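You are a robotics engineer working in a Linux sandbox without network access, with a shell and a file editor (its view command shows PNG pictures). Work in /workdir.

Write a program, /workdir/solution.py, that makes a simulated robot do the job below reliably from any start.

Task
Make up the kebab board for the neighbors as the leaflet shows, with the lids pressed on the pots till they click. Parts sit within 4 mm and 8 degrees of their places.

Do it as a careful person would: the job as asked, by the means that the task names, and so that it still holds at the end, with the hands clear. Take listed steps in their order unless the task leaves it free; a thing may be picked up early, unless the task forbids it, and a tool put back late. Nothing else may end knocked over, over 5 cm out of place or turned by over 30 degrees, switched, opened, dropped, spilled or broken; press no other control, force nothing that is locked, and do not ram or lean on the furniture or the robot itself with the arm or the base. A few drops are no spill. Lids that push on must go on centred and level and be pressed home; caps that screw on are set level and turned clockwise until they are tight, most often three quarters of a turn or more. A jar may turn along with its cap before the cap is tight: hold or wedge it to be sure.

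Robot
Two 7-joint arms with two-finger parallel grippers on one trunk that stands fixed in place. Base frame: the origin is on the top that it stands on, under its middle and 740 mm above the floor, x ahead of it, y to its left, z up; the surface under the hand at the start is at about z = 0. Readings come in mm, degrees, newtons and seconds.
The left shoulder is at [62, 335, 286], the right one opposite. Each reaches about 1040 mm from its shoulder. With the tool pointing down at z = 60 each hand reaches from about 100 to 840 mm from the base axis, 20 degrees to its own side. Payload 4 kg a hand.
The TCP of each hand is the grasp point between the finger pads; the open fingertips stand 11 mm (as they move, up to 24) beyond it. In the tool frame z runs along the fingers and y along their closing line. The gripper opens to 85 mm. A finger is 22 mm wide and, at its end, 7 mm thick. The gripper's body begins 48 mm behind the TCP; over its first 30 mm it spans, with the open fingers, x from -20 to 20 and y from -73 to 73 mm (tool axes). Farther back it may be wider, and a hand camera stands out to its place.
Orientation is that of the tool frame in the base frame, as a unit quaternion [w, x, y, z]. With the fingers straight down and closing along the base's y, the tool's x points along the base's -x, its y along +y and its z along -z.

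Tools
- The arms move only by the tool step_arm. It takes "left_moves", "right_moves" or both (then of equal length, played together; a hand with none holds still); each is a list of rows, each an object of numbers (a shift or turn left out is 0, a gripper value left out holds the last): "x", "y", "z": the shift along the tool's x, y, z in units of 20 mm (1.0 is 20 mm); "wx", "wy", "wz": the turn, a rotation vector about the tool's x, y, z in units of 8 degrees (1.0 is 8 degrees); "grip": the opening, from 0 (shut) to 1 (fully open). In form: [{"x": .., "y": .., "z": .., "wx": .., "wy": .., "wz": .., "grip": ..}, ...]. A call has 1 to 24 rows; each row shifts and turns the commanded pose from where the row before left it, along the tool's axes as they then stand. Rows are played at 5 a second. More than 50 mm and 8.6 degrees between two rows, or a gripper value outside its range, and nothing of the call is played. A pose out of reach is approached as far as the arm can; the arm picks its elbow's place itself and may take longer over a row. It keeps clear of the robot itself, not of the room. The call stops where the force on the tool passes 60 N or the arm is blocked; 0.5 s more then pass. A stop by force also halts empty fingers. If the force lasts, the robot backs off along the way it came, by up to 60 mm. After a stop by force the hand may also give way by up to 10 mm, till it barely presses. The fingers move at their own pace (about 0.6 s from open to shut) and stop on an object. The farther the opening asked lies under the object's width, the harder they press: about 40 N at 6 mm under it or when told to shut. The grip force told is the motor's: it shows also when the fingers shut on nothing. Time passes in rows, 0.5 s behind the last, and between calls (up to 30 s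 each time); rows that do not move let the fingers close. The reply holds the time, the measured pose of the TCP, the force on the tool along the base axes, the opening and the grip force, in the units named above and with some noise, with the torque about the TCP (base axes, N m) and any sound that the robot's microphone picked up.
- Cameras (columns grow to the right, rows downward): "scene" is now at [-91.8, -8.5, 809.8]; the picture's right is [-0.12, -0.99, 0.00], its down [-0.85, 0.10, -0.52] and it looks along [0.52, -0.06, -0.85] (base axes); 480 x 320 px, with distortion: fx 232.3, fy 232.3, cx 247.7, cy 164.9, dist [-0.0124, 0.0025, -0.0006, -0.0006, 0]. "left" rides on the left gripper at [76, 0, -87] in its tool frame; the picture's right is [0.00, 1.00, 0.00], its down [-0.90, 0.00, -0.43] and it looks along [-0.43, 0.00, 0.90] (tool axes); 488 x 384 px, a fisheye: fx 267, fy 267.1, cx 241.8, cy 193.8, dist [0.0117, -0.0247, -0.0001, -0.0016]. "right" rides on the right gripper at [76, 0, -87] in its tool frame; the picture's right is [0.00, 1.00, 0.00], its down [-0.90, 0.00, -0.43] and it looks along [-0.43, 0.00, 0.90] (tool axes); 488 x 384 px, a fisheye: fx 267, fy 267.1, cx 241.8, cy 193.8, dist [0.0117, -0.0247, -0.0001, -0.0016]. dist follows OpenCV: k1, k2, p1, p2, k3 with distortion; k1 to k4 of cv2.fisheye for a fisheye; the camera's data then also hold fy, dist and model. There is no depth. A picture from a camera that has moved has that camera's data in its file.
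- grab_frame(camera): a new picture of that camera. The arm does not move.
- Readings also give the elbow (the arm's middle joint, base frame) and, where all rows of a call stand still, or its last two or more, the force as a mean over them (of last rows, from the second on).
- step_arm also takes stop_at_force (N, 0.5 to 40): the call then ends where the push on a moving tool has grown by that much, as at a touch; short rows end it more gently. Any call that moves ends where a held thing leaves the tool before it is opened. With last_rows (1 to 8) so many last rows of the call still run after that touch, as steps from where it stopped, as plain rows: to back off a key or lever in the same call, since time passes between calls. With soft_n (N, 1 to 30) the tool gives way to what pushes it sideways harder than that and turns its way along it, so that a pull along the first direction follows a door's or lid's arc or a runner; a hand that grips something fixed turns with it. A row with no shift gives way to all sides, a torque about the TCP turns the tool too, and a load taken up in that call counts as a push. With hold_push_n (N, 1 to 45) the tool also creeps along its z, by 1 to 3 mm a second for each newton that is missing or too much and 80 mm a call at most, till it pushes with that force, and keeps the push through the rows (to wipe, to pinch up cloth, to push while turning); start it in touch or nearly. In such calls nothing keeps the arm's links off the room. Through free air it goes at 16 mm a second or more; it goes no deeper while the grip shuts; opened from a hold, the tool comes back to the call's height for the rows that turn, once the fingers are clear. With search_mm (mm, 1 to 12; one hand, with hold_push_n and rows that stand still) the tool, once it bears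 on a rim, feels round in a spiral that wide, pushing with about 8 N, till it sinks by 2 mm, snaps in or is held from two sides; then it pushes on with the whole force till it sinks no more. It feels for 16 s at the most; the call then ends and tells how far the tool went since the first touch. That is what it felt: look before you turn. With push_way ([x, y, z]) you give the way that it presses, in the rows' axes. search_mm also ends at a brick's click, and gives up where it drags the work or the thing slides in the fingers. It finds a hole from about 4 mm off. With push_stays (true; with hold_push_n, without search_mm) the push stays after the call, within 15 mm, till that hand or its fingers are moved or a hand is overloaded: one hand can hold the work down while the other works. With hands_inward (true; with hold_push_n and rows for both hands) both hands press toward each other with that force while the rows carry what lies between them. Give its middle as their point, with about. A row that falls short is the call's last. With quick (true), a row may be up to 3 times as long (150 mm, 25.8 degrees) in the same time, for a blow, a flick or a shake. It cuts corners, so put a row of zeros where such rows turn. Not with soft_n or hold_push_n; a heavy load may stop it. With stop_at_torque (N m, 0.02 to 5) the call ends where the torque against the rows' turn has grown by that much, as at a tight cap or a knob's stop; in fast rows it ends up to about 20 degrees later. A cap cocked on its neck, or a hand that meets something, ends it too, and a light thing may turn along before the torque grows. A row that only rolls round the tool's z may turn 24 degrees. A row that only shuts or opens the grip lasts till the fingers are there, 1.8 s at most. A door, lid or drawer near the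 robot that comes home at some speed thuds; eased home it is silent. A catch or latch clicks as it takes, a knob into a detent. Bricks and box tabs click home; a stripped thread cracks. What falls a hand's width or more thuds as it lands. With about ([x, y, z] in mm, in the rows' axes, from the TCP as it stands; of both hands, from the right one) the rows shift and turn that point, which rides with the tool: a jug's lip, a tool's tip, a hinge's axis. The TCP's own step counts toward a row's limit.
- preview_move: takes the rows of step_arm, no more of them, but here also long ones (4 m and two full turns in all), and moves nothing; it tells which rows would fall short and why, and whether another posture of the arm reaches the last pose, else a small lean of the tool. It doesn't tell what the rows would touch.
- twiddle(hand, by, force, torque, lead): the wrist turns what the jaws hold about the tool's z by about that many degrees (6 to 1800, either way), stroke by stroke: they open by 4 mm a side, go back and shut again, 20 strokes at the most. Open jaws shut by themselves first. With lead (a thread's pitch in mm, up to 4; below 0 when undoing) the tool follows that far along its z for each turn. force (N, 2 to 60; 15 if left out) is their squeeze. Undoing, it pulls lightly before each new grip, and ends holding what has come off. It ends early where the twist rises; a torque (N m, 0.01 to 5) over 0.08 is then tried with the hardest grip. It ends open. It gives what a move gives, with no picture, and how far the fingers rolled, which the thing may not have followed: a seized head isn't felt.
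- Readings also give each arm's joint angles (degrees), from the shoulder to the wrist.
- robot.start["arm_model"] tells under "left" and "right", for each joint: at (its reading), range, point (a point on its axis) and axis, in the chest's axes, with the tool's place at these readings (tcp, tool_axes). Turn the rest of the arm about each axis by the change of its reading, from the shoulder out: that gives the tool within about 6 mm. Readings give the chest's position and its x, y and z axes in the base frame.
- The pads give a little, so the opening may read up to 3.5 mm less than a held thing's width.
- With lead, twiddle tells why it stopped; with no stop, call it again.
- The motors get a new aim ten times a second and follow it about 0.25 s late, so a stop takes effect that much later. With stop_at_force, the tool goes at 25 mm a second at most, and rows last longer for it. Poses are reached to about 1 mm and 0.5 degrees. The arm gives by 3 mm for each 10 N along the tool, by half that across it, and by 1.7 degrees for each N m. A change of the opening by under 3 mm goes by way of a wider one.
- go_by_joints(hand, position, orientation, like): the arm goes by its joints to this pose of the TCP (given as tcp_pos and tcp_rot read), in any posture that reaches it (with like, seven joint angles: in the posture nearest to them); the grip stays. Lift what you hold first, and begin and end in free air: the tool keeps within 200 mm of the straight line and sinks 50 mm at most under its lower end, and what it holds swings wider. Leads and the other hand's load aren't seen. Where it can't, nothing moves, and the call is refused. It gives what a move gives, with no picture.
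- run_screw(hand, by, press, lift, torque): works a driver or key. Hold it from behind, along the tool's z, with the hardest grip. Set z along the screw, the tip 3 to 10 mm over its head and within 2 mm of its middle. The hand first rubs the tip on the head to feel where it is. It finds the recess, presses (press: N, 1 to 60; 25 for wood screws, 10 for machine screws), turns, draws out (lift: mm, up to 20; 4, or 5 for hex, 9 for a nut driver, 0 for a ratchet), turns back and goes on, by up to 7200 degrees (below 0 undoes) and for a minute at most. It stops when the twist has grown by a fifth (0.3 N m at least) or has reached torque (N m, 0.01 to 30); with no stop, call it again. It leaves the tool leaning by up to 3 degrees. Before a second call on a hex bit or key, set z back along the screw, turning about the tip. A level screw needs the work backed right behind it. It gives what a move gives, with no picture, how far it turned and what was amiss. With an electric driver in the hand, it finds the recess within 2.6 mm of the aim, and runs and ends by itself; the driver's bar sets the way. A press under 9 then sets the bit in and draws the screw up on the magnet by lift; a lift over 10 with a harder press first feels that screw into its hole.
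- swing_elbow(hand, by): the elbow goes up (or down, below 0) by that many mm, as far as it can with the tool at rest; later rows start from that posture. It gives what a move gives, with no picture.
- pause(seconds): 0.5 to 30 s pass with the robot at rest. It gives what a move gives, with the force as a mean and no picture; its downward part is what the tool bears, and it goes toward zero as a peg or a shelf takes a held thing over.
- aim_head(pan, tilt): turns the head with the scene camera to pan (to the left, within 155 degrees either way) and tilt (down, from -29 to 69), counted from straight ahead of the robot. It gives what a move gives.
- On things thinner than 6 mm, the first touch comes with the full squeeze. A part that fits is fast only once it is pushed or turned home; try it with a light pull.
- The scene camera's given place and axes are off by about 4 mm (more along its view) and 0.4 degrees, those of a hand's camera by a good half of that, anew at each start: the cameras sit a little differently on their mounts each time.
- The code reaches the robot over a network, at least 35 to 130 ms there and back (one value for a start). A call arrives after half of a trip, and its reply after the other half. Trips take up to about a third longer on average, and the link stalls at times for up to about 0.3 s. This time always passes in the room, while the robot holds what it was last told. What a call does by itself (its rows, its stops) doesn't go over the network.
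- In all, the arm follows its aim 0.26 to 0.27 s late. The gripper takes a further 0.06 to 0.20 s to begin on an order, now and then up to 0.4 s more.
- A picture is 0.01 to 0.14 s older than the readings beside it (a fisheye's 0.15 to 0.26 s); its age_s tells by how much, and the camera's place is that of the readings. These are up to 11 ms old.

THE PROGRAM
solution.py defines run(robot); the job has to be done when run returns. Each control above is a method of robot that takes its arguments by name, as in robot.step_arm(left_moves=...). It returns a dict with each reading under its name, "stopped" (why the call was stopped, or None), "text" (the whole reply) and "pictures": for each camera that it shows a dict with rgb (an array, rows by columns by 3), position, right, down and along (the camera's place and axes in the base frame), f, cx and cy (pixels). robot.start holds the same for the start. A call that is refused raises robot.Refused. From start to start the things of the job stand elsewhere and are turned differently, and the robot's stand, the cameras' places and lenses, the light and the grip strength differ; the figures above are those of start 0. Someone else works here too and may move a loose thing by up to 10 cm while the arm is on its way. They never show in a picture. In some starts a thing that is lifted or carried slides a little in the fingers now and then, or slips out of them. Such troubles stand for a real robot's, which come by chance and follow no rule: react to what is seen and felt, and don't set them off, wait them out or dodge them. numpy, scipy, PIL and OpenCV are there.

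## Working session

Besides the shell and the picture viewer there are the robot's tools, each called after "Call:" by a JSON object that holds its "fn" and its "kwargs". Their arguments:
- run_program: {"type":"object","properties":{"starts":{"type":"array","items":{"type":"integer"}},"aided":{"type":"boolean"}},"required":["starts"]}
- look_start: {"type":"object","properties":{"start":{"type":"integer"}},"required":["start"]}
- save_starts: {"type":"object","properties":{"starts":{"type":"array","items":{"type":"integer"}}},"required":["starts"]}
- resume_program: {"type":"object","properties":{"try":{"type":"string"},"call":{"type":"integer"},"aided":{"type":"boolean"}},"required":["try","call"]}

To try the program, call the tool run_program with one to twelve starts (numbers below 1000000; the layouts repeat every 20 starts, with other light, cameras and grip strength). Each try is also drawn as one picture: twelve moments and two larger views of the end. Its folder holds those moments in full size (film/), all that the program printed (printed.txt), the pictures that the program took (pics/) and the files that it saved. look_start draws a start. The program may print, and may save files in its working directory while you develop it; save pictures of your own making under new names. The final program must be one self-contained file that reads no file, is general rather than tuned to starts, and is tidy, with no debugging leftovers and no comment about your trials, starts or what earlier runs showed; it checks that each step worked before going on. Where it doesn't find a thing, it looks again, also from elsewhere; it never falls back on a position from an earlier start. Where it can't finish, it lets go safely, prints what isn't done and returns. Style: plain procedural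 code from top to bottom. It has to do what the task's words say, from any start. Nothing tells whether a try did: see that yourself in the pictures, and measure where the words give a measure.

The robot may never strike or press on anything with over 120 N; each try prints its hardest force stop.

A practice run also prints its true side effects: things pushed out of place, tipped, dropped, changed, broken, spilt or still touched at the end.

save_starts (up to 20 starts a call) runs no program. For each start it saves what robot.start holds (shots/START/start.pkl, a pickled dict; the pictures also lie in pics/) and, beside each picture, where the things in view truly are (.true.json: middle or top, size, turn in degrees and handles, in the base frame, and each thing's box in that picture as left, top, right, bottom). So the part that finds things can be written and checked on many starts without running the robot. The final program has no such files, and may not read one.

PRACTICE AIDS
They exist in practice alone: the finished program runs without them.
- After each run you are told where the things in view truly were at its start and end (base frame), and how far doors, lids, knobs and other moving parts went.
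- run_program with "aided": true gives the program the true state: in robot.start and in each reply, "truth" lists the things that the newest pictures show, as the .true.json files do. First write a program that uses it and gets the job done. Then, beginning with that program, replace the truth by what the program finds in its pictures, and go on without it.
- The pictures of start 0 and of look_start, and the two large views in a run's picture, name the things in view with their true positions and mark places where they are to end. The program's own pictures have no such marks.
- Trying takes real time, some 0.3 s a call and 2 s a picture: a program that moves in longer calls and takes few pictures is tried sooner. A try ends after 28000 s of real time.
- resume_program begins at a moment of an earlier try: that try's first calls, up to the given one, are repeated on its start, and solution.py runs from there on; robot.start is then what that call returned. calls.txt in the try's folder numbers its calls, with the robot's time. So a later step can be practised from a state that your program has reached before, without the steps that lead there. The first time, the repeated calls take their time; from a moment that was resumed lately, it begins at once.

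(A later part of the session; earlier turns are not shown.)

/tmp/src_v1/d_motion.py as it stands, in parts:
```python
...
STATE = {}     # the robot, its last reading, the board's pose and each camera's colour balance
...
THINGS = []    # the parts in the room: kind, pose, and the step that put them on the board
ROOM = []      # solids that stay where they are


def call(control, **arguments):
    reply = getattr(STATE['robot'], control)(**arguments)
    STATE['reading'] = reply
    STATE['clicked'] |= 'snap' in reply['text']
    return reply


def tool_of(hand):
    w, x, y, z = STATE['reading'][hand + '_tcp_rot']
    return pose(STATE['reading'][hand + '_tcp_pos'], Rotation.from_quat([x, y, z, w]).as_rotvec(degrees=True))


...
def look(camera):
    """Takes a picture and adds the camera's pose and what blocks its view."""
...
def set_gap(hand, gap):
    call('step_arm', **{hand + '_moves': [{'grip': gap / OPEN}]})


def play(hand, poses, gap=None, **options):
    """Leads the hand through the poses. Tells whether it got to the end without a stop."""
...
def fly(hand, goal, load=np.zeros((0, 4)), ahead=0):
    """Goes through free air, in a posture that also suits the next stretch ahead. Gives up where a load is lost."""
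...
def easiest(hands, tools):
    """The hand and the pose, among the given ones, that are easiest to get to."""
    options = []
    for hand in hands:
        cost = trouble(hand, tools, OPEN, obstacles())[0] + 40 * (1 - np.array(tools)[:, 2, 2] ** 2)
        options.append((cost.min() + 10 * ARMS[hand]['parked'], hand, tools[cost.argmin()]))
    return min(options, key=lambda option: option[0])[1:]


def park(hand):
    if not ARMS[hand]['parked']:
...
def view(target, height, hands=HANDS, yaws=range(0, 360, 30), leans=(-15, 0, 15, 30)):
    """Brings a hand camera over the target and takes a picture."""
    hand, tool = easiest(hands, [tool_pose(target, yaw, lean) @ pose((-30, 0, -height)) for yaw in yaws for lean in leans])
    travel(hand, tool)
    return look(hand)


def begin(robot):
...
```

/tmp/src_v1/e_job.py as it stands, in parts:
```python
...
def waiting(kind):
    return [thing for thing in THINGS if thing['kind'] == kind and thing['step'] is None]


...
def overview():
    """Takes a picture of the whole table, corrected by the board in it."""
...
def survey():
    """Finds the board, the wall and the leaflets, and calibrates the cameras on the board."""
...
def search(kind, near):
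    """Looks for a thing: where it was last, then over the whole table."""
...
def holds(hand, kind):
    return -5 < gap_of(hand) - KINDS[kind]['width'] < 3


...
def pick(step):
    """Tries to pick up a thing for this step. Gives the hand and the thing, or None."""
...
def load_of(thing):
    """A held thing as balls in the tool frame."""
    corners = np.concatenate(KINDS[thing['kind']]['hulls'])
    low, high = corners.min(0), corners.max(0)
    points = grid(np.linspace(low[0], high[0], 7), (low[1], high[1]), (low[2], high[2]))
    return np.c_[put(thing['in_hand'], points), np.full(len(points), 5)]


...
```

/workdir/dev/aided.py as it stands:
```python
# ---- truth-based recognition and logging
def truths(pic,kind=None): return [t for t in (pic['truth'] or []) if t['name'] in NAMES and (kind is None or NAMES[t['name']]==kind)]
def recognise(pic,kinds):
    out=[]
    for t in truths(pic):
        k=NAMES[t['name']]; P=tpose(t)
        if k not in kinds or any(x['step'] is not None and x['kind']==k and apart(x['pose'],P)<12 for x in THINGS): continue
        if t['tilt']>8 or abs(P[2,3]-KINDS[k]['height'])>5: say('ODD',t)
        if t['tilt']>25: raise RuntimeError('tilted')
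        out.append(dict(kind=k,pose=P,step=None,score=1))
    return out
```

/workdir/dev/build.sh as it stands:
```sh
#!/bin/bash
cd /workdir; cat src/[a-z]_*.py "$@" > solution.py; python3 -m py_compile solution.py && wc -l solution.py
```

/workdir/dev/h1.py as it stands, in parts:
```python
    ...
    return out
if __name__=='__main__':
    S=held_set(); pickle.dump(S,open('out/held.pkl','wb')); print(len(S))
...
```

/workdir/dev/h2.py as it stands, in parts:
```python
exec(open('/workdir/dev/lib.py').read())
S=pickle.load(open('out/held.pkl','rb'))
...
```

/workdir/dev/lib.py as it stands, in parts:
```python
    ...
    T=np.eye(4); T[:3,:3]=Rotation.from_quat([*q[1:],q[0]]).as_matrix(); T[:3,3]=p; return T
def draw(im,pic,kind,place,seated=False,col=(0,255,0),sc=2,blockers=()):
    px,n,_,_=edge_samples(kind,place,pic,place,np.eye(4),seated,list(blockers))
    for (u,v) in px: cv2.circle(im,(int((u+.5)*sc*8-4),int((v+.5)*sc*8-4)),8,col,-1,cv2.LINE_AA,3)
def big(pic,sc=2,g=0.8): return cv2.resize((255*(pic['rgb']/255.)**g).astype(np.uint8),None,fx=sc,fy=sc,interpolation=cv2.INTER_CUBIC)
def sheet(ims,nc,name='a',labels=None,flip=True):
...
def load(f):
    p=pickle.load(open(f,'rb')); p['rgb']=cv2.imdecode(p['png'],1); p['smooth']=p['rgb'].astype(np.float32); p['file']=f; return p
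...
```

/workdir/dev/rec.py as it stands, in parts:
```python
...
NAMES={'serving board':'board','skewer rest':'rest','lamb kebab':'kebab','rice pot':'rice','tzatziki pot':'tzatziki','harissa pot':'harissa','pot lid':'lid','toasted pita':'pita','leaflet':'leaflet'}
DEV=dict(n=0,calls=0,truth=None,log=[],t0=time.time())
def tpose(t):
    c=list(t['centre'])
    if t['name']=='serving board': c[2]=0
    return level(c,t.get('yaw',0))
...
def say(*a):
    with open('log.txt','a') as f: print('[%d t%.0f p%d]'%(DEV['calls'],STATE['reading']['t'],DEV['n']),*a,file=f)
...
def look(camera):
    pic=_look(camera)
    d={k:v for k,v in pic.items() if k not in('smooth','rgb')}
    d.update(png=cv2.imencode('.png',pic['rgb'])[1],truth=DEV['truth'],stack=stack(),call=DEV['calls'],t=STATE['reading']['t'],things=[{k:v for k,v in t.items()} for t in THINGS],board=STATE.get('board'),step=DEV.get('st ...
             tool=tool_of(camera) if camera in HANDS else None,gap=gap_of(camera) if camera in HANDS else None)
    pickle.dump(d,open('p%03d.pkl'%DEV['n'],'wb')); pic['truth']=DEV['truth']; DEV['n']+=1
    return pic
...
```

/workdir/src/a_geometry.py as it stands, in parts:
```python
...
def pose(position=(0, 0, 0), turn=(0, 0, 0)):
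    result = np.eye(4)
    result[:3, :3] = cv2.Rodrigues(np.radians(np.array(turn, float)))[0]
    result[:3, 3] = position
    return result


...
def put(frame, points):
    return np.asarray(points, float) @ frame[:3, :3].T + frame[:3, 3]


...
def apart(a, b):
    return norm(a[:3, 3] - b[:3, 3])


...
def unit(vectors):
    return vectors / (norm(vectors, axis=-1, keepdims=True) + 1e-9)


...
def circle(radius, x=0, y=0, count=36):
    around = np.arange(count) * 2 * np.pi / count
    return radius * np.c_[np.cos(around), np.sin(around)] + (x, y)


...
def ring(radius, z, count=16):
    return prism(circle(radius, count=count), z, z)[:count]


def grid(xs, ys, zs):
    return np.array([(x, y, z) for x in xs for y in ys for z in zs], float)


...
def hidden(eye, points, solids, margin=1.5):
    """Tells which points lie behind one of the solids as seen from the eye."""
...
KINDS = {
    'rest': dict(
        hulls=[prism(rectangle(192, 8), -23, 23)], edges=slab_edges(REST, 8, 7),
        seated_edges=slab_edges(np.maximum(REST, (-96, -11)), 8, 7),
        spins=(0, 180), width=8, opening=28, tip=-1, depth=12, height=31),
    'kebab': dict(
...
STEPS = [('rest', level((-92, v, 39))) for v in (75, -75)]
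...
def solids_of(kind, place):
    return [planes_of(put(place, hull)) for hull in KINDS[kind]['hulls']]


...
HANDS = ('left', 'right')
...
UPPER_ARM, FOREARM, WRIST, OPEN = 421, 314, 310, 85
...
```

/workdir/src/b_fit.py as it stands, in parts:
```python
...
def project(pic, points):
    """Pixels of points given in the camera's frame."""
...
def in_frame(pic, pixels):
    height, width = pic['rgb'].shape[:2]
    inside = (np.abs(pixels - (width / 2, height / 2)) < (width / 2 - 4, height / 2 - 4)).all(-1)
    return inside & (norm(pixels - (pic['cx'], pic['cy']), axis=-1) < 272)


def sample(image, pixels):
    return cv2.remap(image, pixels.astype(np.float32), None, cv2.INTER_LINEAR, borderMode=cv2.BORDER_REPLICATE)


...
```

```bash
cd /workdir && python3 - <<'EOF'
s=open('src/d_motion.py').read()
s=s.replace('''    return min(options, key=lambda option: option[0])[1:]


def park''','''    cost, hand, tool = min(options, key=lambda option: option[0])
    if cost > HOPELESS:
        raise RuntimeError('no hand can get there')
    return hand, tool


def park''')
s=s.replace("ROOM = []      # solids that stay where they are\n","ROOM = []      # solids that stay where they are\nHOPELESS = 250\n")
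open('src/d_motion.py','w').write(s)
EOF
cat > dev/x2.py <<'EOF'
def recognise(pic,kinds):
    out=[]
    for t in truths(pic):
        k=NAMES[t['name']]; P=tpose(t)
        if k not in kinds or t['tilt']>8 or abs(P[2,3]-KINDS[k]['height'])>5: continue
        if any(x['step'] is not None and x['kind']==k and apart(x['pose'],P)<12 for x in THINGS): continue
        if any(norm(P[:3,3]-c)<10 for c in DEV.get('gone',[])): continue
        out.append(dict(kind=k,pose=P,step=None,score=1))
    return out
def job(robot):
    begin(robot); survey(); rng=np.random.default_rng(int(abs(robot.start['right_tcp_pos'][0])*10)); DEV['gone']=[]
    for step in (0,2,int(rng.integers(6,9)),9,12,1,13,10,-1):
        if step==-1: step=[s for s in (6,7,8) if waiting(STEPS[s][0])][0]
        DEV['step']=step; kind=STEPS[step][0]
        if kind=='lid': STEPS[step-3]=STEPS[step-3]
        try:
            for _ in range(3):
                r=pick(step)
                if r: break
            if not r: continue
            A,thing=r; before=[np.array(t['centre']) for t in truths(look('scene'),kind) if t['centre'][2]<90]
            if holds(A,kind):
                a=tool_of(A); b=seat_of(step)[:3,3]; share=rng.random()**2*0.9
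                g=pose((b-a[:3,3])*(share,share,0)+(0,0,rng.uniform(0,50)))@a
                fly(A,g,load=load_of(thing))
            if holds(A,kind):
                g=tool_of(A); ang=rng.uniform(0,6.28); way=np.array([np.cos(ang),np.sin(ang),0])*rng.uniform(3,14)
                tv=np.cross(way,(0,0,1))/norm(way)*rng.uniform(3,8)
                ps=[]
                for i in range(1,7):
                    p=pose(turn=tv*i)@g; p[:3,3]=g[:3,3]+way*i; ps.append(p)
                play(A,ps[:4]); play(A,ps[4:],gap=OPEN)
            set_gap(A,OPEN); call('pause',seconds=2); lost=tool_of(A)[:3,3]; DEV['held']=None
            DEV['case']=dict(kind=kind,lost=lost)
            pics=[view(lost*(1,1,0)+(0,0,20),220)]; pics.append(overview())
            ts=[t for p in pics for t in truths(p,kind) if all(norm(t['centre']-c)>6 for c in before+DEV['gone'])]
            if not ts: say('NOT SEEN',kind); continue
            t=min(ts,key=lambda t:norm(t['centre']-lost)); c=np.array(t['centre']); DEV['gone'].append(c); say('FELL',kind,t['centre'],t['tilt'],t['yaw'],'from',lost)
            if c[2]<-20: continue
            for side in (0,120,240):
                for hh,leans in ((120,(20,)),(170,(10,0,-10))):
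                    try: view(c*(1,1,0)+(0,0,20),hh,yaws=side+np.arange(-40,41,20),leans=leans); break
                    except RuntimeError as e: say(e)
        except RuntimeError as e:
            say('GAVE UP',e)
            for h in HANDS: set_gap(h,OPEN)
def seat_of(step): return STATE['board']@STEPS[step][1]
EOF
sed -i "s/step=DEV.get('step'),/step=DEV.get('step'),case=DEV.get('case'),/" dev/rec.py
dev/build.sh dev/rec.py dev/aided.py dev/log.py dev/x2.py
```

```text
1246 solution.py
```

Call:
{"fn": "run_program", "kwargs": {"starts": [11,12,13,14,15,16,17,18], "aided": true}}

```text
start 11: the program ran to its end; ended at 591 s after 344 calls; force stops 0; side effects: kb harissa broken; picture: runs/015_start11/film.png
truly, at the start (base frame, mm): serving board middle [283.0, -207.0, 14.0], turned 99.0 degrees; skewer rest middle [505.0, 180.0, 31.0], turned -90.0 degrees; skewer rest middle [545.0, 180.0, 31.0], turned -90.0 degrees; lamb kebab middle [429.0, 334.0, 13.0], turned 2.0 degrees; lamb kebab middle [286.0, 206.0, 17.0], turned -180.0 degrees; lamb kebab middle [317.0, 124.0, 17.0], turned 2.0 degrees; lamb kebab middle [318.0, 71.0, 17.0], turned 3.0 degrees; rice pot middle [377.0, -574.0, 21.0], turned -45.0 degrees; toasted pita middle [470.0, -440.0, 47.0], turned -90.0 degrees; tzatziki pot middle [169.0, -545.0, 21.0], turned -131.0 degrees; toasted pita middle [470.0, -540.0, 47.0], turned -90.0 degrees; harissa pot middle [260.0, -521.0, 21.0], turned 63.0 degrees; toasted pita middle [470.0, -640.0, 47.0], turned -90.0 degrees; pot lid middle [592.0, -499.0, 5.0], turned -178.0 degrees; pot lid middle [559.0, -639.0, 5.0], turned 174.0 degrees; pot lid middle [353.0, -679.0, 5.0], turned -20.0 degrees
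truly, at the end (base frame, mm): serving board middle [283.0, -207.0, 14.0], turned 99.0 degrees; skewer rest middle [321.0, -180.0, 32.0], turned -85.0 degrees; skewer rest middle [407.0, -84.0, 4.0], turned -79.0 degrees; lamb kebab middle [429.0, 334.0, 13.0], turned 2.0 degrees; lamb kebab middle [291.0, 157.0, 18.0], turned 180.0 degrees; lamb kebab middle [317.0, 124.0, 17.0], turned 2.0 degrees; lamb kebab middle [318.0, 71.0, 17.0], turned 3.0 degrees; rice pot middle [365.0, -343.0, 52.0], turned -145.0 degrees; toasted pita middle [470.0, -440.0, 47.0], turned -90.0 degrees; tzatziki pot middle [169.0, -545.0, 21.0], turned -131.0 degrees; toasted pita middle [426.0, -461.0, 22.0], turned -92.0 degrees; toasted pita middle [255.0, -340.0, 33.0], turned -145.0 degrees; pot lid middle [592.0, -499.0, 5.0], turned -178.0 degrees; pot lid middle [591.0, -609.0, 5.0], turned 179.0 degrees; pot lid middle [328.0, -179.0, 41.0], turned -14.0 degrees; bread stand middle [470.0, -540.0, 14.0], turned -90.0 degrees

start 12: the program ran to its end; ended at 611 s after 356 calls; force stops 0; side effects: none; picture: runs/015_start12/film.png
truly, at the start (base frame, mm): serving board middle [348.0, 79.0, 14.0], turned -93.0 degrees; skewer rest middle [511.0, 486.0, 31.0], turned -110.0 degrees; skewer rest middle [549.0, 473.0, 31.0], turned -110.0 degrees; lamb kebab middle [318.0, 571.0, 17.0], turned 170.0 degrees; lamb kebab middle [302.0, 505.0, 17.0], turned 1.0 degrees; lamb kebab middle [303.0, 452.0, 17.0], turned 2.0 degrees; lamb kebab middle [305.0, 399.0, 17.0], turned 4.0 degrees; rice pot middle [351.0, -288.0, 21.0], turned -70.0 degrees; toasted pita middle [536.0, -209.0, 47.0], turned -105.0 degrees; tzatziki pot middle [321.0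, -399.0, 21.0], turned 39.0 degrees; toasted pita middle [510.0, -305.0, 47.0], turned -105.0 degrees; harissa pot middle [146.0, -231.0, 21.0], turned -129.0 degrees; toasted pita middle [483.0, -401.0, 47.0], turned -105.0 degrees; pot lid middle [170.0, -134.0, 5.0], turned 15.0 degrees; pot lid middle [216.0, -361.0, 5.0], turned -77.0 degrees; pot lid middle [252.0, -234.0, 5.0], turned 98.0 degrees
truly, at the end (base frame, mm): serving board middle [348.0, 79.0, 14.0], turned -93.0 degrees; skewer rest middle [423.0, 292.0, 30.0], turned -105.0 degrees; skewer rest middle [573.0, 425.0, 4.0], turned -110.0 degrees; lamb kebab middle [318.0, 571.0, 17.0], turned 170.0 degrees; lamb kebab middle [347.0, 508.0, 17.0], turned 1.0 degrees; lamb kebab middle [303.0, 452.0, 17.0], turned 2.0 degrees; lamb kebab middle [305.0, 399.0, 17.0], turned 4.0 degrees; rice pot middle [271.0, -249.0, 21.0], turned -138.0 degrees; toasted pita middle [536.0, -209.0, 47.0], turned -105.0 degrees; tzatziki pot middle [320.0, -274.0, 24.0], turned 51.0 degrees; toasted pita middle [504.0, -163.0, 24.0], turned -16.0 degrees; harissa pot middle [146.0, -231.0, 21.0], turned -129.0 degrees; toasted pita middle [441.0, -337.0, 22.0], turned -109.0 degrees; pot lid middle [233.0, -148.0, 5.0], turned 7.0 degrees; pot lid middle [216.0, -361.0, 5.0], turned -77.0 degrees; pot lid middle [70.0, -234.0, 5.0], turned -154.0 degrees

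start 13: the program ran to its end; ended at 587 s after 362 calls; force stops 0; side effects: none; picture: runs/015_start13/film.png
truly, at the start (base frame, mm): serving board middle [299.0, -33.0, 14.0], turned -91.0 degrees; skewer rest middle [568.0, 323.0, 31.0], turned -71.0 degrees; skewer rest middle [606.0, 337.0, 31.0], turned -71.0 degrees; lamb kebab middle [331.0, 474.0, 13.0], turned 169.0 degrees; lamb kebab middle [273.0, 366.0, 17.0], turned -13.0 degrees; lamb kebab middle [261.0, 314.0, 17.0], turned -12.0 degrees; lamb kebab middle [250.0, 263.0, 17.0], turned -11.0 degrees; rice pot middle [270.0, -534.0, 21.0], turned 146.0 degrees; toasted pita middle [472.0, -309.0, 47.0], turned -88.0 degrees; tzatziki pot middle [239.0, -396.0, 21.0], turned -68.0 degrees; toasted pita middle [476.0, -409.0, 47.0], turned -88.0 degrees; harissa pot middle [575.0, -319.0, 21.0], turned 117.0 degrees; toasted pita middle [480.0, -509.0, 47.0], turned -88.0 degrees; pot lid middle [344.0, -325.0, 5.0], turned -125.0 degrees; pot lid middle [365.0, -440.0, 5.0], turned -81.0 degrees; pot lid middle [223.0, -307.0, 5.0], turned 4.0 degrees
truly, at the end (base frame, mm): serving board middle [299.0, -33.0, 14.0], turned -91.0 degrees; skewer rest middle [429.0, 146.0, 19.0], turned -89.0 degrees; skewer rest middle [416.0, 216.0, 36.0], turned -74.0 degrees; lamb kebab middle [416.0, 367.0, 20.0], turned 145.0 degrees; lamb kebab middle [274.0, 369.0, 17.0], turned -14.0 degrees; lamb kebab middle [262.0, 317.0, 17.0], turned -12.0 degrees; lamb kebab middle [251.0, 265.0, 17.0], turned -10.0 degrees; rice pot middle [104.0, -540.0, 21.0], turned 41.0 degrees; toasted pita middle [473.0, -309.0, 47.0], turned -88.0 degrees; tzatziki pot middle [30.0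, -560.0, 24.0], turned -172.0 degrees; toasted pita middle [425.0, -421.0, 22.0], turned -37.0 degrees; harissa pot middle [575.0, -319.0, 21.0], turned 117.0 degrees; toasted pita middle [429.0, -487.0, 5.0], turned -148.0 degrees; pot lid middle [398.0, -267.0, 5.0], turned -100.0 degrees; pot lid middle [400.0, -387.0, 5.0], turned -52.0 degrees; pot lid middle [223.0, -307.0, 5.0], turned 4.0 degrees

start 14: the program ran to its end; ended at 638 s after 355 calls; force stops 0; side effects: none; picture: runs/015_start14/film.png
truly, at the start (base frame, mm): serving board middle [274.0, 35.0, 14.0], turned -87.0 degrees; skewer rest middle [471.0, 420.0, 31.0], turned -99.0 degrees; skewer rest middle [511.0, 414.0, 31.0], turned -99.0 degrees; lamb kebab middle [213.0, 501.0, 17.0], turned 9.0 degrees; lamb kebab middle [247.0, 431.0, 17.0], turned 3.0 degrees; lamb kebab middle [251.0, 378.0, 17.0], turned 5.0 degrees; lamb kebab middle [255.0, 326.0, 17.0], turned 6.0 degrees; rice pot middle [321.0, -488.0, 21.0], turned 24.0 degrees; toasted pita middle [429.0, -260.0, 47.0], turned -85.0 degrees; tzatziki pot middle [625.0, -380.0, 21.0], turned 101.0 degrees; toasted pita middle [438.0, -359.0, 47.0], turned -85.0 degrees; harissa pot middle [322.0, -225.0, 21.0], turned 65.0 degrees; toasted pita middle [446.0, -459.0, 47.0], turned -85.0 degrees; pot lid middle [196.0, -374.0, 5.0], turned 180.0 degrees; pot lid middle [293.0, -319.0, 5.0], turned -115.0 degrees; pot lid middle [65.0, -162.0, 5.0], turned 89.0 degrees
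truly, at the end (base frame, mm): serving board middle [274.0, 35.0, 14.0], turned -87.0 degrees; skewer rest middle [421.0, 524.0, 4.0], turned -106.0 degrees; skewer rest middle [344.0, 429.0, 24.0], turned -84.0 degrees; lamb kebab middle [320.0, 358.0, 17.0], turned 6.0 degrees; lamb kebab middle [251.0, 426.0, 17.0], turned 6.0 degrees; lamb kebab middle [255.0, 381.0, 17.0], turned 18.0 degrees; lamb kebab middle [262.0, 322.0, 17.0], turned 6.0 degrees; rice pot middle [166.0, -314.0, 21.0], turned -131.0 degrees; toasted pita middle [347.0, -207.0, 5.0], turned -153.0 degrees; tzatziki pot middle [625.0, -380.0, 21.0], turned 101.0 degrees; toasted pita middle [437.0, -359.0, 47.0], turned -86.0 degrees; harissa pot middle [235.0, -252.0, 21.0], turned 136.0 degrees; toasted pita middle [496.0, -306.0, 5.0], turned -84.0 degrees; pot lid middle [177.0, -401.0, 5.0], turned -168.0 degrees; pot lid middle [297.0, -239.0, 5.0], turned -113.0 degrees; pot lid middle [91.0, -121.0, 5.0], turned 93.0 degrees

start 15: the program ran to its end; ended at 576 s after 349 calls; force stops 0; side effects: none; picture: runs/015_start15/film.png
truly, at the start (base frame, mm): serving board middle [299.0, -231.0, 14.0], turned -91.0 degrees; skewer rest middle [526.0, 134.0, 31.0], turned -97.0 degrees; skewer rest middle [566.0, 129.0, 31.0], turned -97.0 degrees; lamb kebab middle [307.0, 295.0, 13.0], turned -176.0 degrees; lamb kebab middle [227.0, 144.0, 17.0], turned -2.0 degrees; lamb kebab middle [225.0, 91.0, 17.0], turned -1.0 degrees; lamb kebab middle [223.0, 38.0, 17.0], turned 1.0 degrees; rice pot middle [130.0, -666.0, 21.0], turned -157.0 degrees; toasted pita middle [466.0, -529.0, 47.0], turned -87.0 degrees; tzatziki pot middle [366.0, -719.0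, 21.0], turned -83.0 degrees; toasted pita middle [470.0, -629.0, 47.0], turned -87.0 degrees; harissa pot middle [347.0, -597.0, 21.0], turned -76.0 degrees; toasted pita middle [475.0, -729.0, 47.0], turned -87.0 degrees; pot lid middle [127.0, -459.0, 5.0], turned 77.0 degrees; pot lid middle [589.0, -682.0, 5.0], turned 50.0 degrees; pot lid middle [377.0, -499.0, 5.0], turned 72.0 degrees
truly, at the end (base frame, mm): serving board middle [299.0, -231.0, 14.0], turned -91.0 degrees; skewer rest middle [443.0, -68.0, 4.0], turned -91.0 degrees; skewer rest middle [580.0, -5.0, 15.0], turned 171.0 degrees; lamb kebab middle [307.0, 295.0, 13.0], turned -176.0 degrees; lamb kebab middle [227.0, 144.0, 17.0], turned -2.0 degrees; lamb kebab middle [225.0, 91.0, 17.0], turned -1.0 degrees; lamb kebab middle [268.0, -15.0, 14.0], turned -2.0 degrees; rice pot middle [236.0, -553.0, 21.0], turned -99.0 degrees; toasted pita middle [363.0, -539.0, 12.0], turned -56.0 degrees; tzatziki pot middle [366.0, -719.0, 21.0], turned -83.0 degrees; toasted pita middle [433.0, -670.0, 22.0], turned -91.0 degrees; harissa pot middle [373.0, -608.0, 21.0], turned -73.0 degrees; toasted pita middle [475.0, -729.0, 47.0], turned -87.0 degrees; pot lid middle [99.0, -416.0, 5.0], turned 86.0 degrees; pot lid middle [571.0, -576.0, 5.0], turned 55.0 degrees; pot lid middle [370.0, -496.0, 5.0], turned 72.0 degrees

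start 16: the program ran to its end; ended at 583 s after 365 calls; force stops 0; side effects: none; picture: runs/015_start16/film.png
truly, at the start (base frame, mm): serving board middle [328.0, -115.0, 14.0], turned -84.0 degrees; skewer rest middle [450.0, 263.0, 31.0], turned -105.0 degrees; skewer rest middle [488.0, 253.0, 31.0], turned -105.0 degrees; lamb kebab middle [251.0, 348.0, 17.0], turned 3.0 degrees; lamb kebab middle [256.0, 295.0, 17.0], turned 5.0 degrees; lamb kebab middle [261.0, 242.0, 17.0], turned 6.0 degrees; lamb kebab middle [265.0, 190.0, 17.0], turned 7.0 degrees; rice pot middle [556.0, -430.0, 21.0], turned 4.0 degrees; toasted pita middle [481.0, -414.0, 47.0], turned -92.0 degrees; tzatziki pot middle [246.0, -563.0, 21.0], turned 117.0 degrees; toasted pita middle [478.0, -514.0, 47.0], turned -92.0 degrees; harissa pot middle [168.0, -386.0, 21.0], turned -86.0 degrees; toasted pita middle [474.0, -614.0, 47.0], turned -92.0 degrees; pot lid middle [366.0, -494.0, 5.0], turned -83.0 degrees; pot lid middle [140.0, -486.0, 5.0], turned 122.0 degrees; pot lid middle [318.0, -389.0, 5.0], turned -170.0 degrees
truly, at the end (base frame, mm): serving board middle [328.0, -115.0, 14.0], turned -84.0 degrees; skewer rest middle [394.0, 249.0, 12.0], turned -106.0 degrees; skewer rest middle [499.0, 365.0, 21.0], turned -75.0 degrees; lamb kebab middle [251.0, 348.0, 17.0], turned 3.0 degrees; lamb kebab middle [256.0, 295.0, 17.0], turned 5.0 degrees; lamb kebab middle [268.0, 244.0, 17.0], turned 6.0 degrees; lamb kebab middle [269.0, 98.0, 14.0], turned 4.0 degrees; rice pot middle [568.0, -434.0, 21.0], turned 5.0 degrees; toasted pita middle [486.0, -414.0, 47.0], turned -92.0 degrees; tzatziki pot middle [267.0, -463.0, 21.0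], turned 152.0 degrees; toasted pita middle [249.0, -377.0, 5.0], turned -147.0 degrees; harissa pot middle [168.0, -386.0, 21.0], turned -86.0 degrees; toasted pita middle [428.0, -404.0, 18.0], turned -70.0 degrees; pot lid middle [339.0, -300.0, 33.0], turned 148.0 degrees; pot lid middle [140.0, -486.0, 5.0], turned 122.0 degrees; pot lid middle [316.0, -416.0, 5.0], turned -165.0 degrees

start 17: the program ran to its end; ended at 585 s after 345 calls; force stops 0; side effects: none; picture: runs/015_start17/film.png
truly, at the start (base frame, mm): serving board middle [340.0, -20.0, 14.0], turned -90.0 degrees; skewer rest middle [504.0, 381.0, 31.0], turned -86.0 degrees; skewer rest middle [544.0, 384.0, 31.0], turned -86.0 degrees; lamb kebab middle [311.0, 483.0, 14.0], turned -15.0 degrees; lamb kebab middle [316.0, 367.0, 17.0], turned -12.0 degrees; lamb kebab middle [306.0, 315.0, 17.0], turned -11.0 degrees; lamb kebab middle [295.0, 263.0, 17.0], turned -9.0 degrees; rice pot middle [150.0, -442.0, 21.0], turned -13.0 degrees; toasted pita middle [541.0, -315.0, 47.0], turned -102.0 degrees; tzatziki pot middle [188.0, -536.0, 21.0], turned -156.0 degrees; toasted pita middle [520.0, -412.0, 47.0], turned -102.0 degrees; harissa pot middle [172.0, -203.0, 21.0], turned -26.0 degrees; toasted pita middle [500.0, -510.0, 47.0], turned -102.0 degrees; pot lid middle [388.0, -472.0, 5.0], turned -74.0 degrees; pot lid middle [328.0, -380.0, 5.0], turned 92.0 degrees; pot lid middle [335.0, -285.0, 5.0], turned -109.0 degrees
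truly, at the end (base frame, mm): serving board middle [340.0, -20.0, 14.0], turned -90.0 degrees; skewer rest middle [658.0, 342.0, 4.0], turned -61.0 degrees; skewer rest middle [475.0, 292.0, 15.0], turned -92.0 degrees; lamb kebab middle [311.0, 483.0, 14.0], turned -15.0 degrees; lamb kebab middle [399.0, 133.0, 42.0], turned -15.0 degrees; lamb kebab middle [306.0, 315.0, 17.0], turned -11.0 degrees; lamb kebab middle [295.0, 263.0, 17.0], turned -9.0 degrees; rice pot middle [244.0, -334.0, 24.0], turned -31.0 degrees; toasted pita middle [541.0, -315.0, 47.0], turned -102.0 degrees; tzatziki pot middle [188.0, -536.0, 21.0], turned -156.0 degrees; toasted pita middle [525.0, -322.0, 50.0], turned -94.0 degrees; harissa pot middle [292.0, -140.0, 49.0], turned -28.0 degrees; toasted pita middle [417.0, -335.0, 5.0], turned -115.0 degrees; pot lid middle [346.0, -313.0, 11.0], turned -75.0 degrees; pot lid middle [328.0, -380.0, 5.0], turned 92.0 degrees; pot lid middle [330.0, -283.0, 5.0], turned -108.0 degrees

start 18: the program ran to its end; ended at 592 s after 346 calls; force stops 0; side effects: kb kebab3 was dropped, not set down; kb harissa was dropped, not set down; kb rice was dropped, not set down; picture: runs/015_start18/film.png
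truly, at the start (base frame, mm): serving board middle [249.0, -73.0, 14.0], turned -85.0 degrees; skewer rest middle [447.0, 270.0, 31.0], turned -88.0 degrees; skewer rest middle [487.0, 271.0, 31.0], turned -88.0 degrees; lamb kebab middle [303.0, 425.0, 14.0], turned -162.0 degrees; lamb kebab middle [274.0, 304.0, 17.0], turned 1.0 degrees; lamb kebab middle [275.0, 251.0, 17.0], turned 2.0 degrees; lamb kebab middle [276.0, 198.0, 17.0], turned 3.0 degrees; rice pot middle [205.0, -461.0, 21.0], turned 131.0 degrees; toasted pita middle [388.0, -396.0, 47.0], turned -89.0 degrees; tzatziki pot middle [313.0, -339.0, 21.0], turned 167.0 degrees; toasted pita middle [389.0, -496.0, 47.0], turned -89.0 degrees; harissa pot middle [494.0, -384.0, 21.0], turned 106.0 degrees; toasted pita middle [391.0, -596.0, 47.0], turned -89.0 degrees; pot lid middle [114.0, -556.0, 5.0], turned 172.0 degrees; pot lid middle [535.0, -478.0, 5.0], turned -85.0 degrees; pot lid middle [188.0, -363.0, 5.0], turned -101.0 degrees
truly, at the end (base frame, mm): serving board middle [249.0, -73.0, 14.0], turned -85.0 degrees; skewer rest middle [410.0, 146.0, 10.0], turned -88.0 degrees; skewer rest middle [52.0, 35.0, 23.0], turned -78.0 degrees; lamb kebab middle [303.0, 425.0, 14.0], turned -162.0 degrees; lamb kebab middle [274.0, 304.0, 17.0], turned 0.0 degrees; lamb kebab middle [276.0, 271.0, 18.0], turned -6.0 degrees; lamb kebab middle [251.0, 241.0, 18.0], turned -13.0 degrees; rice pot middle [168.0, -428.0, 21.0], turned 132.0 degrees; toasted pita middle [435.0, -397.0, 45.0], turned -161.0 degrees; tzatziki pot middle [313.0, -339.0, 21.0], turned 167.0 degrees; toasted pita middle [296.0, -298.0, 29.0], turned 8.0 degrees; harissa pot middle [461.0, -377.0, 21.0],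 turned 105.0 degrees; pot lid middle [209.0, -368.0, 13.0], turned 166.0 degrees; pot lid middle [428.0, -285.0, 5.0], turned 64.0 degrees; pot lid middle [188.0, -363.0, 5.0], turned -101.0 degrees; bread stand middle [389.0, -496.0, 14.0], turned -89.0 degrees
```

```bash
cd /workdir && grep -h "FELL\|NOT SEEN\|GAVE\|left the tool" runs/015_*/log.txt | sed 's/^\[[0-9]* t[0-9]* //' | awk '{$1="";print}' | sed 's/\.0//g; s/from.*//; s/FELL//' | sort | paste - - - | cut -c1-200; grep -h -B3 -A3 "harissa" runs/015_start11/log.txt | tail -12 | cut -c1-170
cat > dev/c1.py <<'EOF'
exec(open('/workdir/dev/lib.py').read())
import re
def cases():
    out=[]
    for d in sorted(glob.glob('runs/015_*')):
        for l in open(d+'/log.txt'):
            m=re.search(r'p(\d+)\] FELL (\w+) (\[.*?\]) (\S+) (\S+) from',l)
            if not m: continue
            n=int(m[1]); fs=[]
            for i in range(n,n+3):
                f=d+'/p%03d.pkl'%i
                if os.path.exists(f) and pickle.load(open(f,'rb'))['stack'][-2:]==['job','view']: fs.append(f)
                else: break
            out.append(dict(kind=m[2],c=np.array(eval(m[3])),tilt=float(m[4]),yaw=float(m[5]),first=d+'/p%03d.pkl'%(n-2),scene=d+'/p%03d.pkl'%(n-1),views=fs))
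    return out
def crop(p,c,size,sc):
    im=big(p,sc); u,v=(project(p,put(inv(p['eye']),c))+.5)*sc
    return cv2.getRectSubPix(im,(size,size),(u,v))[::-1,::-1].copy()
if __name__=='__main__':
    C=cases(); pickle.dump(C,open('out/cases.pkl','wb')); ims=[];lab=[]
    for i,c in enumerate(C):
        if c['kind'] in sys.argv[1].split(',') and c['views']:
            ims.append(crop(load(c['views'][0]),c['c'],210,float(sys.argv[2]))); lab.append('%d %s t%d z%d n%d'%(i,c['kind'][:4],c['tilt'],c['c'][2],len(c['views'])))
    sheet(ims,8,labels=lab)
EOF
python3 dev/c1.py rest,pita,kebab 0.9
```

```text
  harissa [-8818, 836, -60738] 86 114 	  harissa [235, -252, 21] 180 136 	  harissa [292, -140, 49] 0 -28 
  harissa [373, -608, 21] 0 -73 	  harissa [461, -377, 21] 0 105 	  kebab [251, 241, 18] 34 -13 
  kebab [268, -15, 14] 34 -2 	  kebab [269, 98, 14] 109 4 	  kebab [291, 157, 18] 34 180 
  kebab [320, 358, 17] 0 6 	  kebab [347, 508, 17] 0 1 	  kebab [388, 349, 24] 78 124 
  kebab [399, 133, 42] 34 -15 	  lid [227, -152, 9] 7 4 	  lid [297, -239, 5] 0 -113 
  lid [316, -416, 5] 180 -165 	  lid [328, -179, 41] 0 -14 	  lid [339, -300, 33] 180 148 
  lid [354, -323, 11] 12 -71 	  lid [398, -267, 5] 0 -100 	  lid [403, -388, 5] 180 -48 
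  lid [428, -285, 5] 0 64 	  lid [571, -576, 5] 0 55 	  lid [591, -609, 5] 0 179 
  lid [70, -234, 5] 180 -154 	  lid [91, -121, 5] 0 93 	  pita [249, -377, 5] 90 -147 
  pita [296, -298, 29] 137 8 	  pita [299, -343, 50] 57 -96 	  pita [347, -207, 5] 90 -153 
  pita [369, -541, 12] 99 -59 	  pita [417, -335, 5] 90 -115 	  pita [425, -421, 22] 77 -37 
  pita [426, -461, 22] 57 -92 	  pita [428, -404, 18] 65 -71 	  pita [429, -487, 5] 90 -148 
  pita [433, -670, 22] 57 -91 	  pita [435, -397, 45] 101 -161 	  pita [441, -337, 22] 57 -109 
  pita [496, -306, 5] 90 -84 	  pita [504, -163, 24] 100 -16 	  pita [525, -322, 50] 57 -94 
  rest [321, -180, 32] 90 -85 	  rest [344, 429, 24] 90 -84 	  rest [394, 249, 12] 82 -106 
  rest [407, -84, 4] 90 -79 	  rest [410, 146, 10] 73 -88 	  rest [416, 216, 36] 55 -74 
  rest [416, 526, 9] 90 -109 	  rest [423, 292, 30] 92 -105 	  rest [429, 146, 19] 42 -89 
  rest [459, -71, 23] 0 -97 	  rest [475, 292, 15] 70 -92 	  rest [503, 352, 41] 0 -109 
  rest [52, 35, 23] 180 -78 	  rest [573, 425, 4] 90 -110 	  rest [574, -4, 15] 110 171 
  rest [658, 342, 4] 90 -61 	  rice [104, -540, 21] 180 41 	  rice [166, -314, 21] 180 -131 
  rice [168, -428, 21] 0 132 	  rice [236, -553, 21] 0 -99 	  rice [244, -334, 24] 83 -31 
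  rice [271, -249, 21] 180 -138 	  rice [365, -343, 52] 83 -145 	  rice [568, -434, 21] 0 5 
  tzatziki [267, -463, 21] 180 152 	  tzatziki [30, -560, 24] 83 -172 	  tzatziki [320, -274, 24] 83 51 
 GAVE UP the right hand found no clear way		
[92 t179 p22]   route right seed 0 stops 2 cpu 0.0 [ 280. -660.  336.]
[96 t188 p23] FELL kebab [291.0, 157.0, 18.0] 34 180.0 from [291.2 172.7 140.6]
[105 t204 p26]   plan harissa [ 260. -521.   21.] cost 55 right lean 10
[112 t216 p28]   fit pick harissa q 0.72 v 1.00 moved [ 0.2  0.  -0.4  0.   0.   0.1] err [ 0.1  0.2 -0.4] yaw 0.0 tilt 0/0
[114 t220 p28]   feel free [ -4.    5.1 -35.1] at [ 261.  -522.    43.4] F [0.3, 0.7, 0.9]
[117 t224 p28]  pick -> ('right', 'gap', 50.9, (array([ 269.6, -529.9,  142.8,  138.4,   10.2]), array([-84,  30, -56, 118,  27,  57, -29])))
[122 t228 p29]  !! heard: thud
[124 t230 p29]  !! heard: crash
[130 t238 p31] FELL harissa [-8818.0, 836.0, -60738.0] 86 114.0 from [ 256.6 -443.9  144.3]
[130 t238 p31]   plan lid [ 592. -499.    5.] cost 35 right lean 0
[130 t238 p31]   plan lid [ 559. -639.    5.] cost 33 right lean 0
[130 t238 p31]   plan lid [ 353. -679.    5.] cost 32 right lean 0
```

View /workdir/out/a.png

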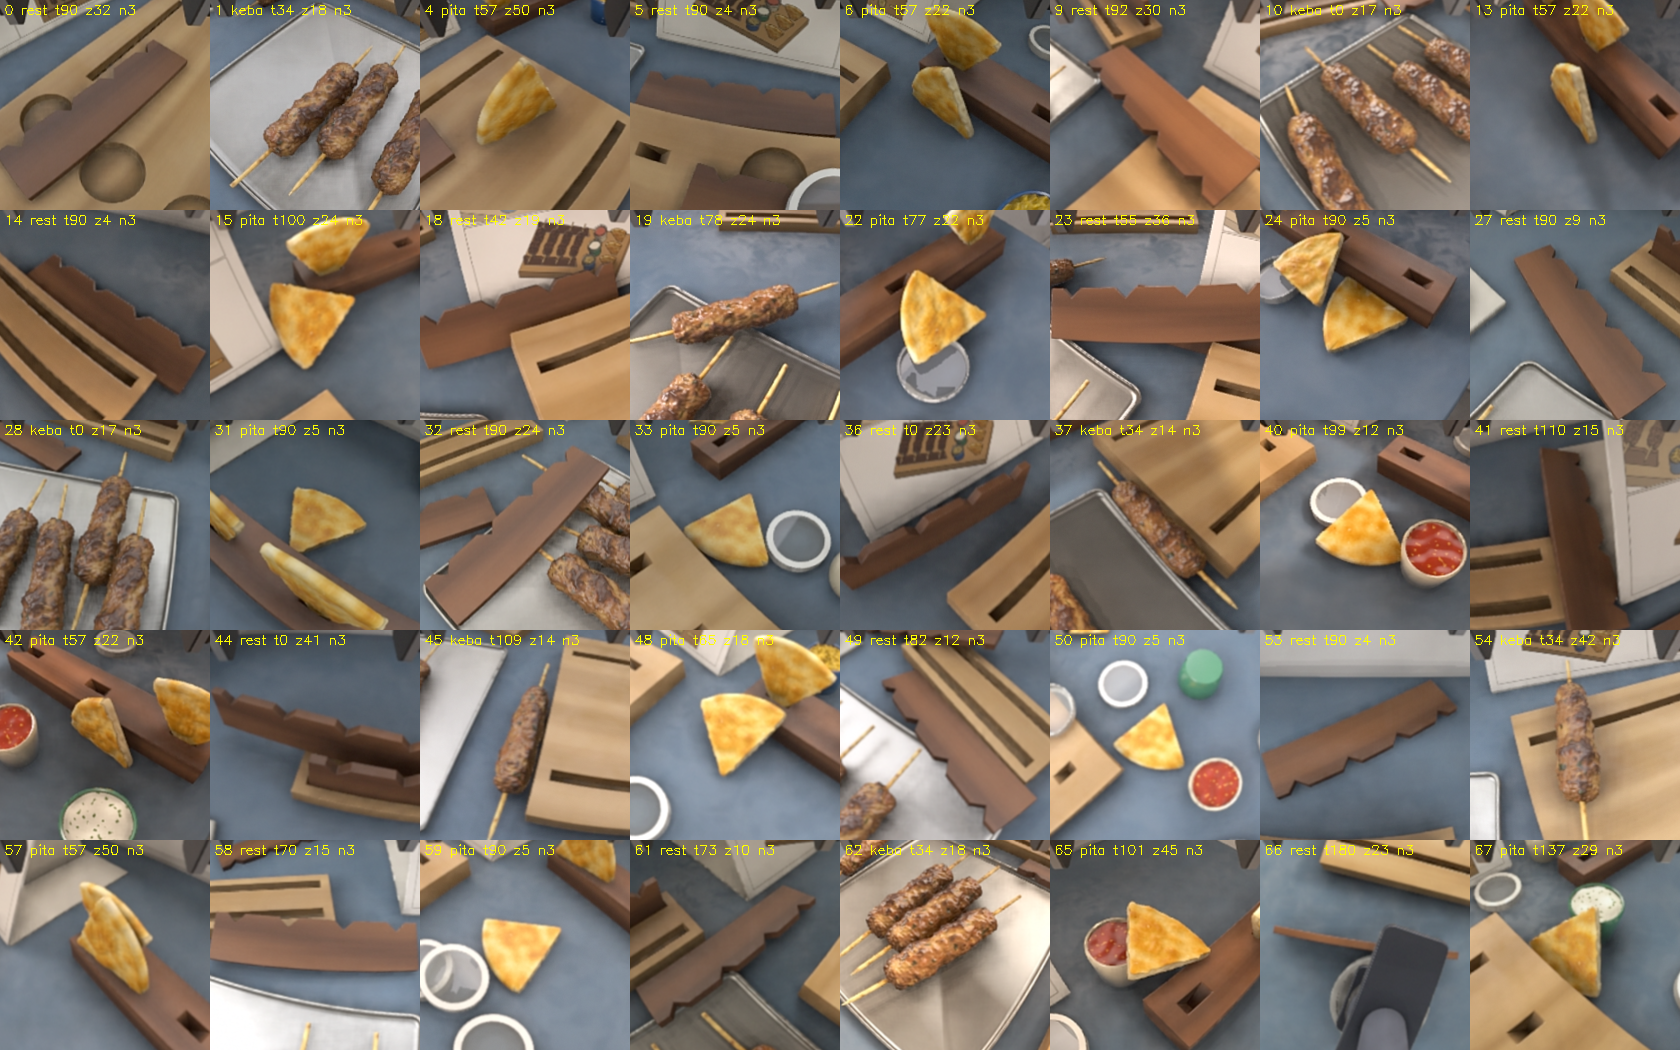

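```bash
cd /workdir && python3 dev/c1.py lid,rice,tzatziki,harissa 2
```

```text
(no output)
```

View /workdir/out/a.png

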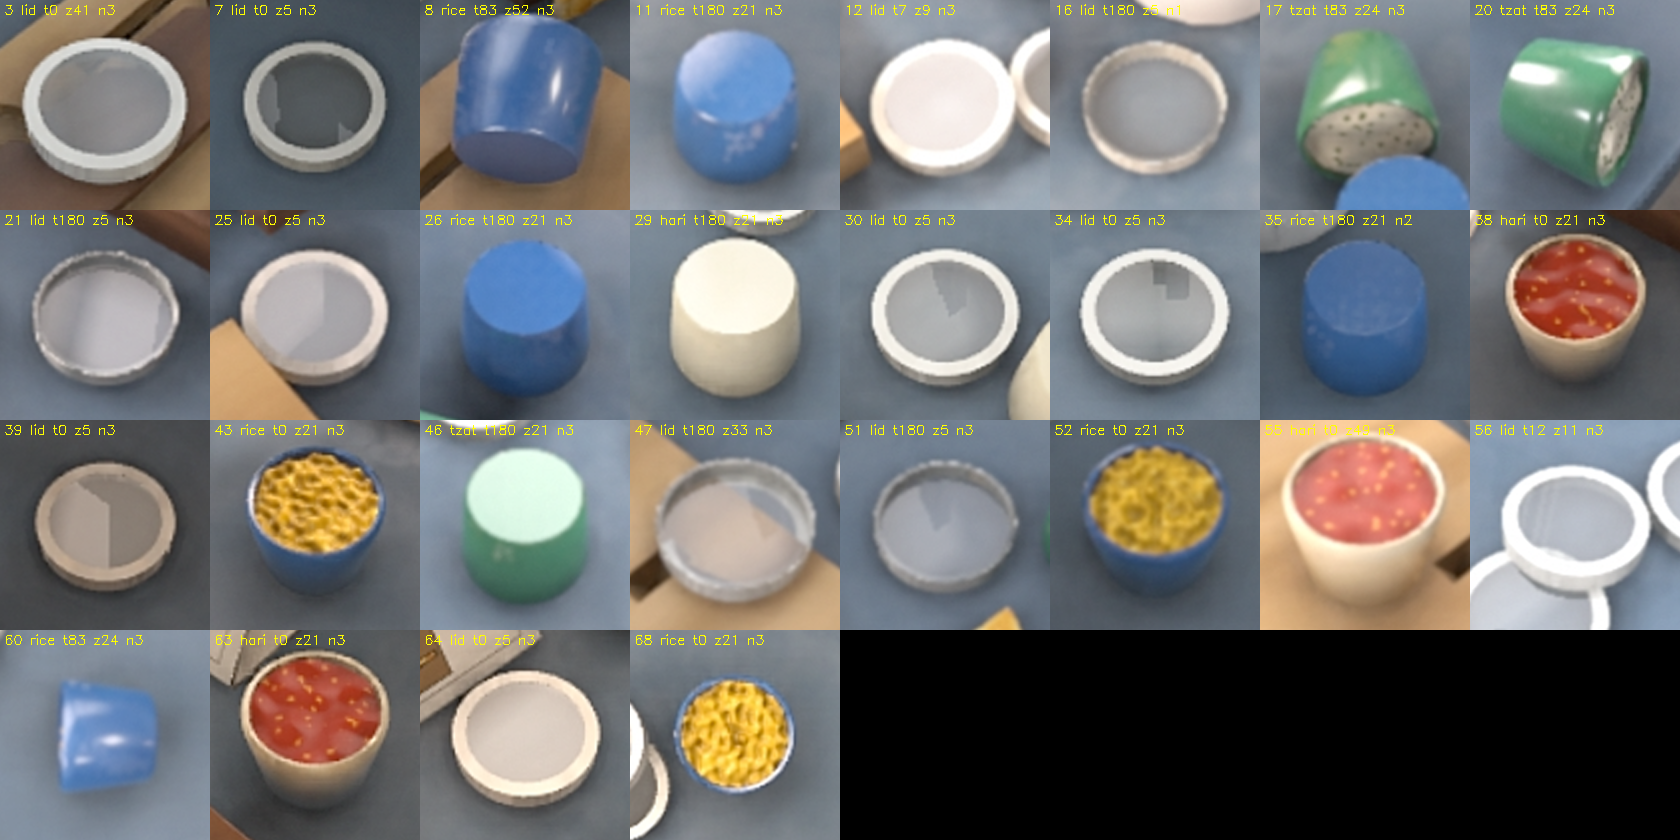

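```bash
cd /workdir && cat > dev/c2.py <<'EOF'
exec(open('/workdir/dev/lib.py').read())
from multiprocessing import Pool
cv2.setNumThreads(1)
SPOTS={'rest':[('rest',grid((-90,-58,-42,-8,8,42,58,90),(-4,4),(5,15)))],'kebab':[('meat',grid(range(-45,46,6),(-7,0,7),[5]))],
 'pita':[('pita',np.r_[grid((-20,-10,0,10,20),(-4,4),(10,22)),grid((-20,-10,0,10,20),[0],[34])])],'lid':[('lid',ring(26.7,5))],
 'rice':[('rice',np.r_[ring(7,19,4),ring(15,19,8)]),('blue',np.r_[ring(24.5,5),ring(23,-8)])],
 'tzatziki':[('tz',np.r_[ring(7,19,4),ring(15,19,8)]),('green',np.r_[ring(24.5,5),ring(23,-8)])],
 'harissa':[('red',np.r_[ring(7,19,4),ring(15,19,8)]),('cream',np.r_[ring(24.5,5),ring(23,-8)])],
 'board':[('board',grid(range(-190,190,30),(-100,100),[28]))]}
def one(d):
    out=[]
    for f in sorted(glob.glob(d+'/p*.pkl'))[9:]:
        p=load(f)
        if p['camera']=='scene' or p['held'] or p['camera'] not in p['white']: continue
        L=cv2.GaussianBlur(np.log(p['smooth']+4),(0,0),1.0)-np.float32(p['white'][p['camera']]); eye=p['eye'][:3,3]
        th=[(NAMES[t['name']],tpose(t),t) for t in p['truth'] if t['name'] in NAMES and t['tilt']<3]
        sol={id(t):solids_of(k,T) for k,T,t in th}; med=np.median(L.mean(2))
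        for k,T,t in th:
            if apart(T,p['eye'])>330 or k=='leaflet' or (k in('rice','tzatziki','harissa') and T[2,3]>30): continue
            for name,pts in SPOTS[k]:
                w=put(T,pts); px=project(p,put(inv(p['eye']),w)); ok=in_frame(p,px)&~hidden(eye,w,p['blockers']+[s for i,ss in sol.items() if i!=id(t) for s in ss])
                if name in('blue','green','cream'): ok&=(unit(eye-w)*unit((w-T[:3,3])*(1,1,0))).sum(1)>0.3
                if name in('rest','pita'): ok&=(np.sign(pts[:,1])*(unit(eye-w)@T[:3,1])>0.25)|(pts[:,1]==0)
                if ok.any(): out+=[(name,d,c[0]-c[1],c[1]-c[2],c.mean(),c.mean()-med) for c in sample(L,px[ok][None])[0]]
        w=np.c_[np.random.uniform(-200,200,(30,2))+eye[:2],np.zeros(30)]; px=project(p,put(inv(p['eye']),w)); ok=in_frame(p,px)&~hidden(eye,w,p['blockers']+[s for ss in sol.values() for s in ss],6)
        if ok.any(): out+=[('bg',d,c[0]-c[1],c[1]-c[2],c.mean(),c.mean()-med) for c in sample(L,px[ok][None])[0]]
    return out
with Pool(2) as P: R=sum(P.map(one,sorted(glob.glob('runs/01[35]*'))),[])
pickle.dump(R,open('out/c2.pkl','wb'))
COL=dict(bg=(90,90,90),board=(255,200,120),meat=(255,0,255),rest=(200,80,0),pita=(255,255,0),rice=(160,160,0),red=(255,0,0),lid=(255,255,255),tz=(0,255,255),cream=(255,170,200),green=(0,255,0),blue=(60,90,255))
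im=np.zeros((800,1600,3),np.uint8)
for n,c in COL.items():
    x=np.array([r[2:] for r in R if r[0]==n]); print(n,len(x),*[np.percentile(x[:,i],[5,50,95]) for i in range(4)])
    for a,b,l,_ in x[np.random.permutation(len(x))[:1500]]:
        cv2.circle(im,(int(400+a*350),int(550-b*350)),1,c,-1); cv2.circle(im,(int(1150+(a+b)*250),int(300-l*250)),1,c,-1)
for g in np.arange(-1,1.6,.2): cv2.putText(im,'%.1f'%g,(int(390+g*350),790),0,.4,(255,255,255)); cv2.putText(im,'%.1f'%g,(2,int(553-g*350)),0,.4,(255,255,255))
cv2.imwrite('out/a.png',im[...,::-1])
EOF
python3 dev/c2.py
```

```text
bg 10028 [-0.16 -0.11  0.31] [-0.24 -0.14  0.23] [-1.06 -0.41  0.12] [-0.47  0.03  0.54]
board 2412 [0.22 0.27 0.32] [0.25 0.36 0.44] [-0.49 -0.11  0.14] [-0.1   0.25  0.5 ]
meat 28354 [0.25 0.36 0.46] [0.09 0.3  0.5 ] [-0.97 -0.51 -0.08] [-0.53 -0.07  0.39]
rest 1752 [0.35 0.45 0.52] [0.19 0.33 0.49] [-1.59 -1.19 -0.73] [-1.18 -0.81 -0.34]
pita 4046 [0.07 0.25 0.46] [0.25 0.66 1.29] [-0.81 -0.09  0.38] [-0.36  0.44  0.93]
rice 1003 [0.17 0.26 0.31] [0.84 1.18 1.61] [-0.63 -0.29  0.04] [-0.19  0.17  0.42]
red 1523 [0.6  0.92 1.11] [0.08 0.33 0.6 ] [-1.09 -0.56 -0.13] [-0.49 -0.13  0.25]
lid 8850 [-0.04  0.03  0.07] [-0.13 -0.01  0.06] [-0.    0.4   0.65] [0.61 0.82 1.06]
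tz 1254 [-0.05  0.01  0.06] [-0.05  0.03  0.15] [-0.07  0.32  0.53] [0.48 0.79 1.09]
cream 1079 [-0.04  0.06  0.13] [-0.11  0.03  0.15] [-0.99 -0.38  0.2 ] [-0.48  0.04  0.62]
green 762 [-0.61 -0.43 -0.23] [-0.16  0.04  0.21] [-1.52 -0.98 -0.54] [-1.   -0.48 -0.04]
blue 664 [-0.54 -0.35 -0.2 ] [-0.55 -0.41 -0.22] [-1.4  -0.97 -0.42] [-0.94 -0.5  -0.05]
```

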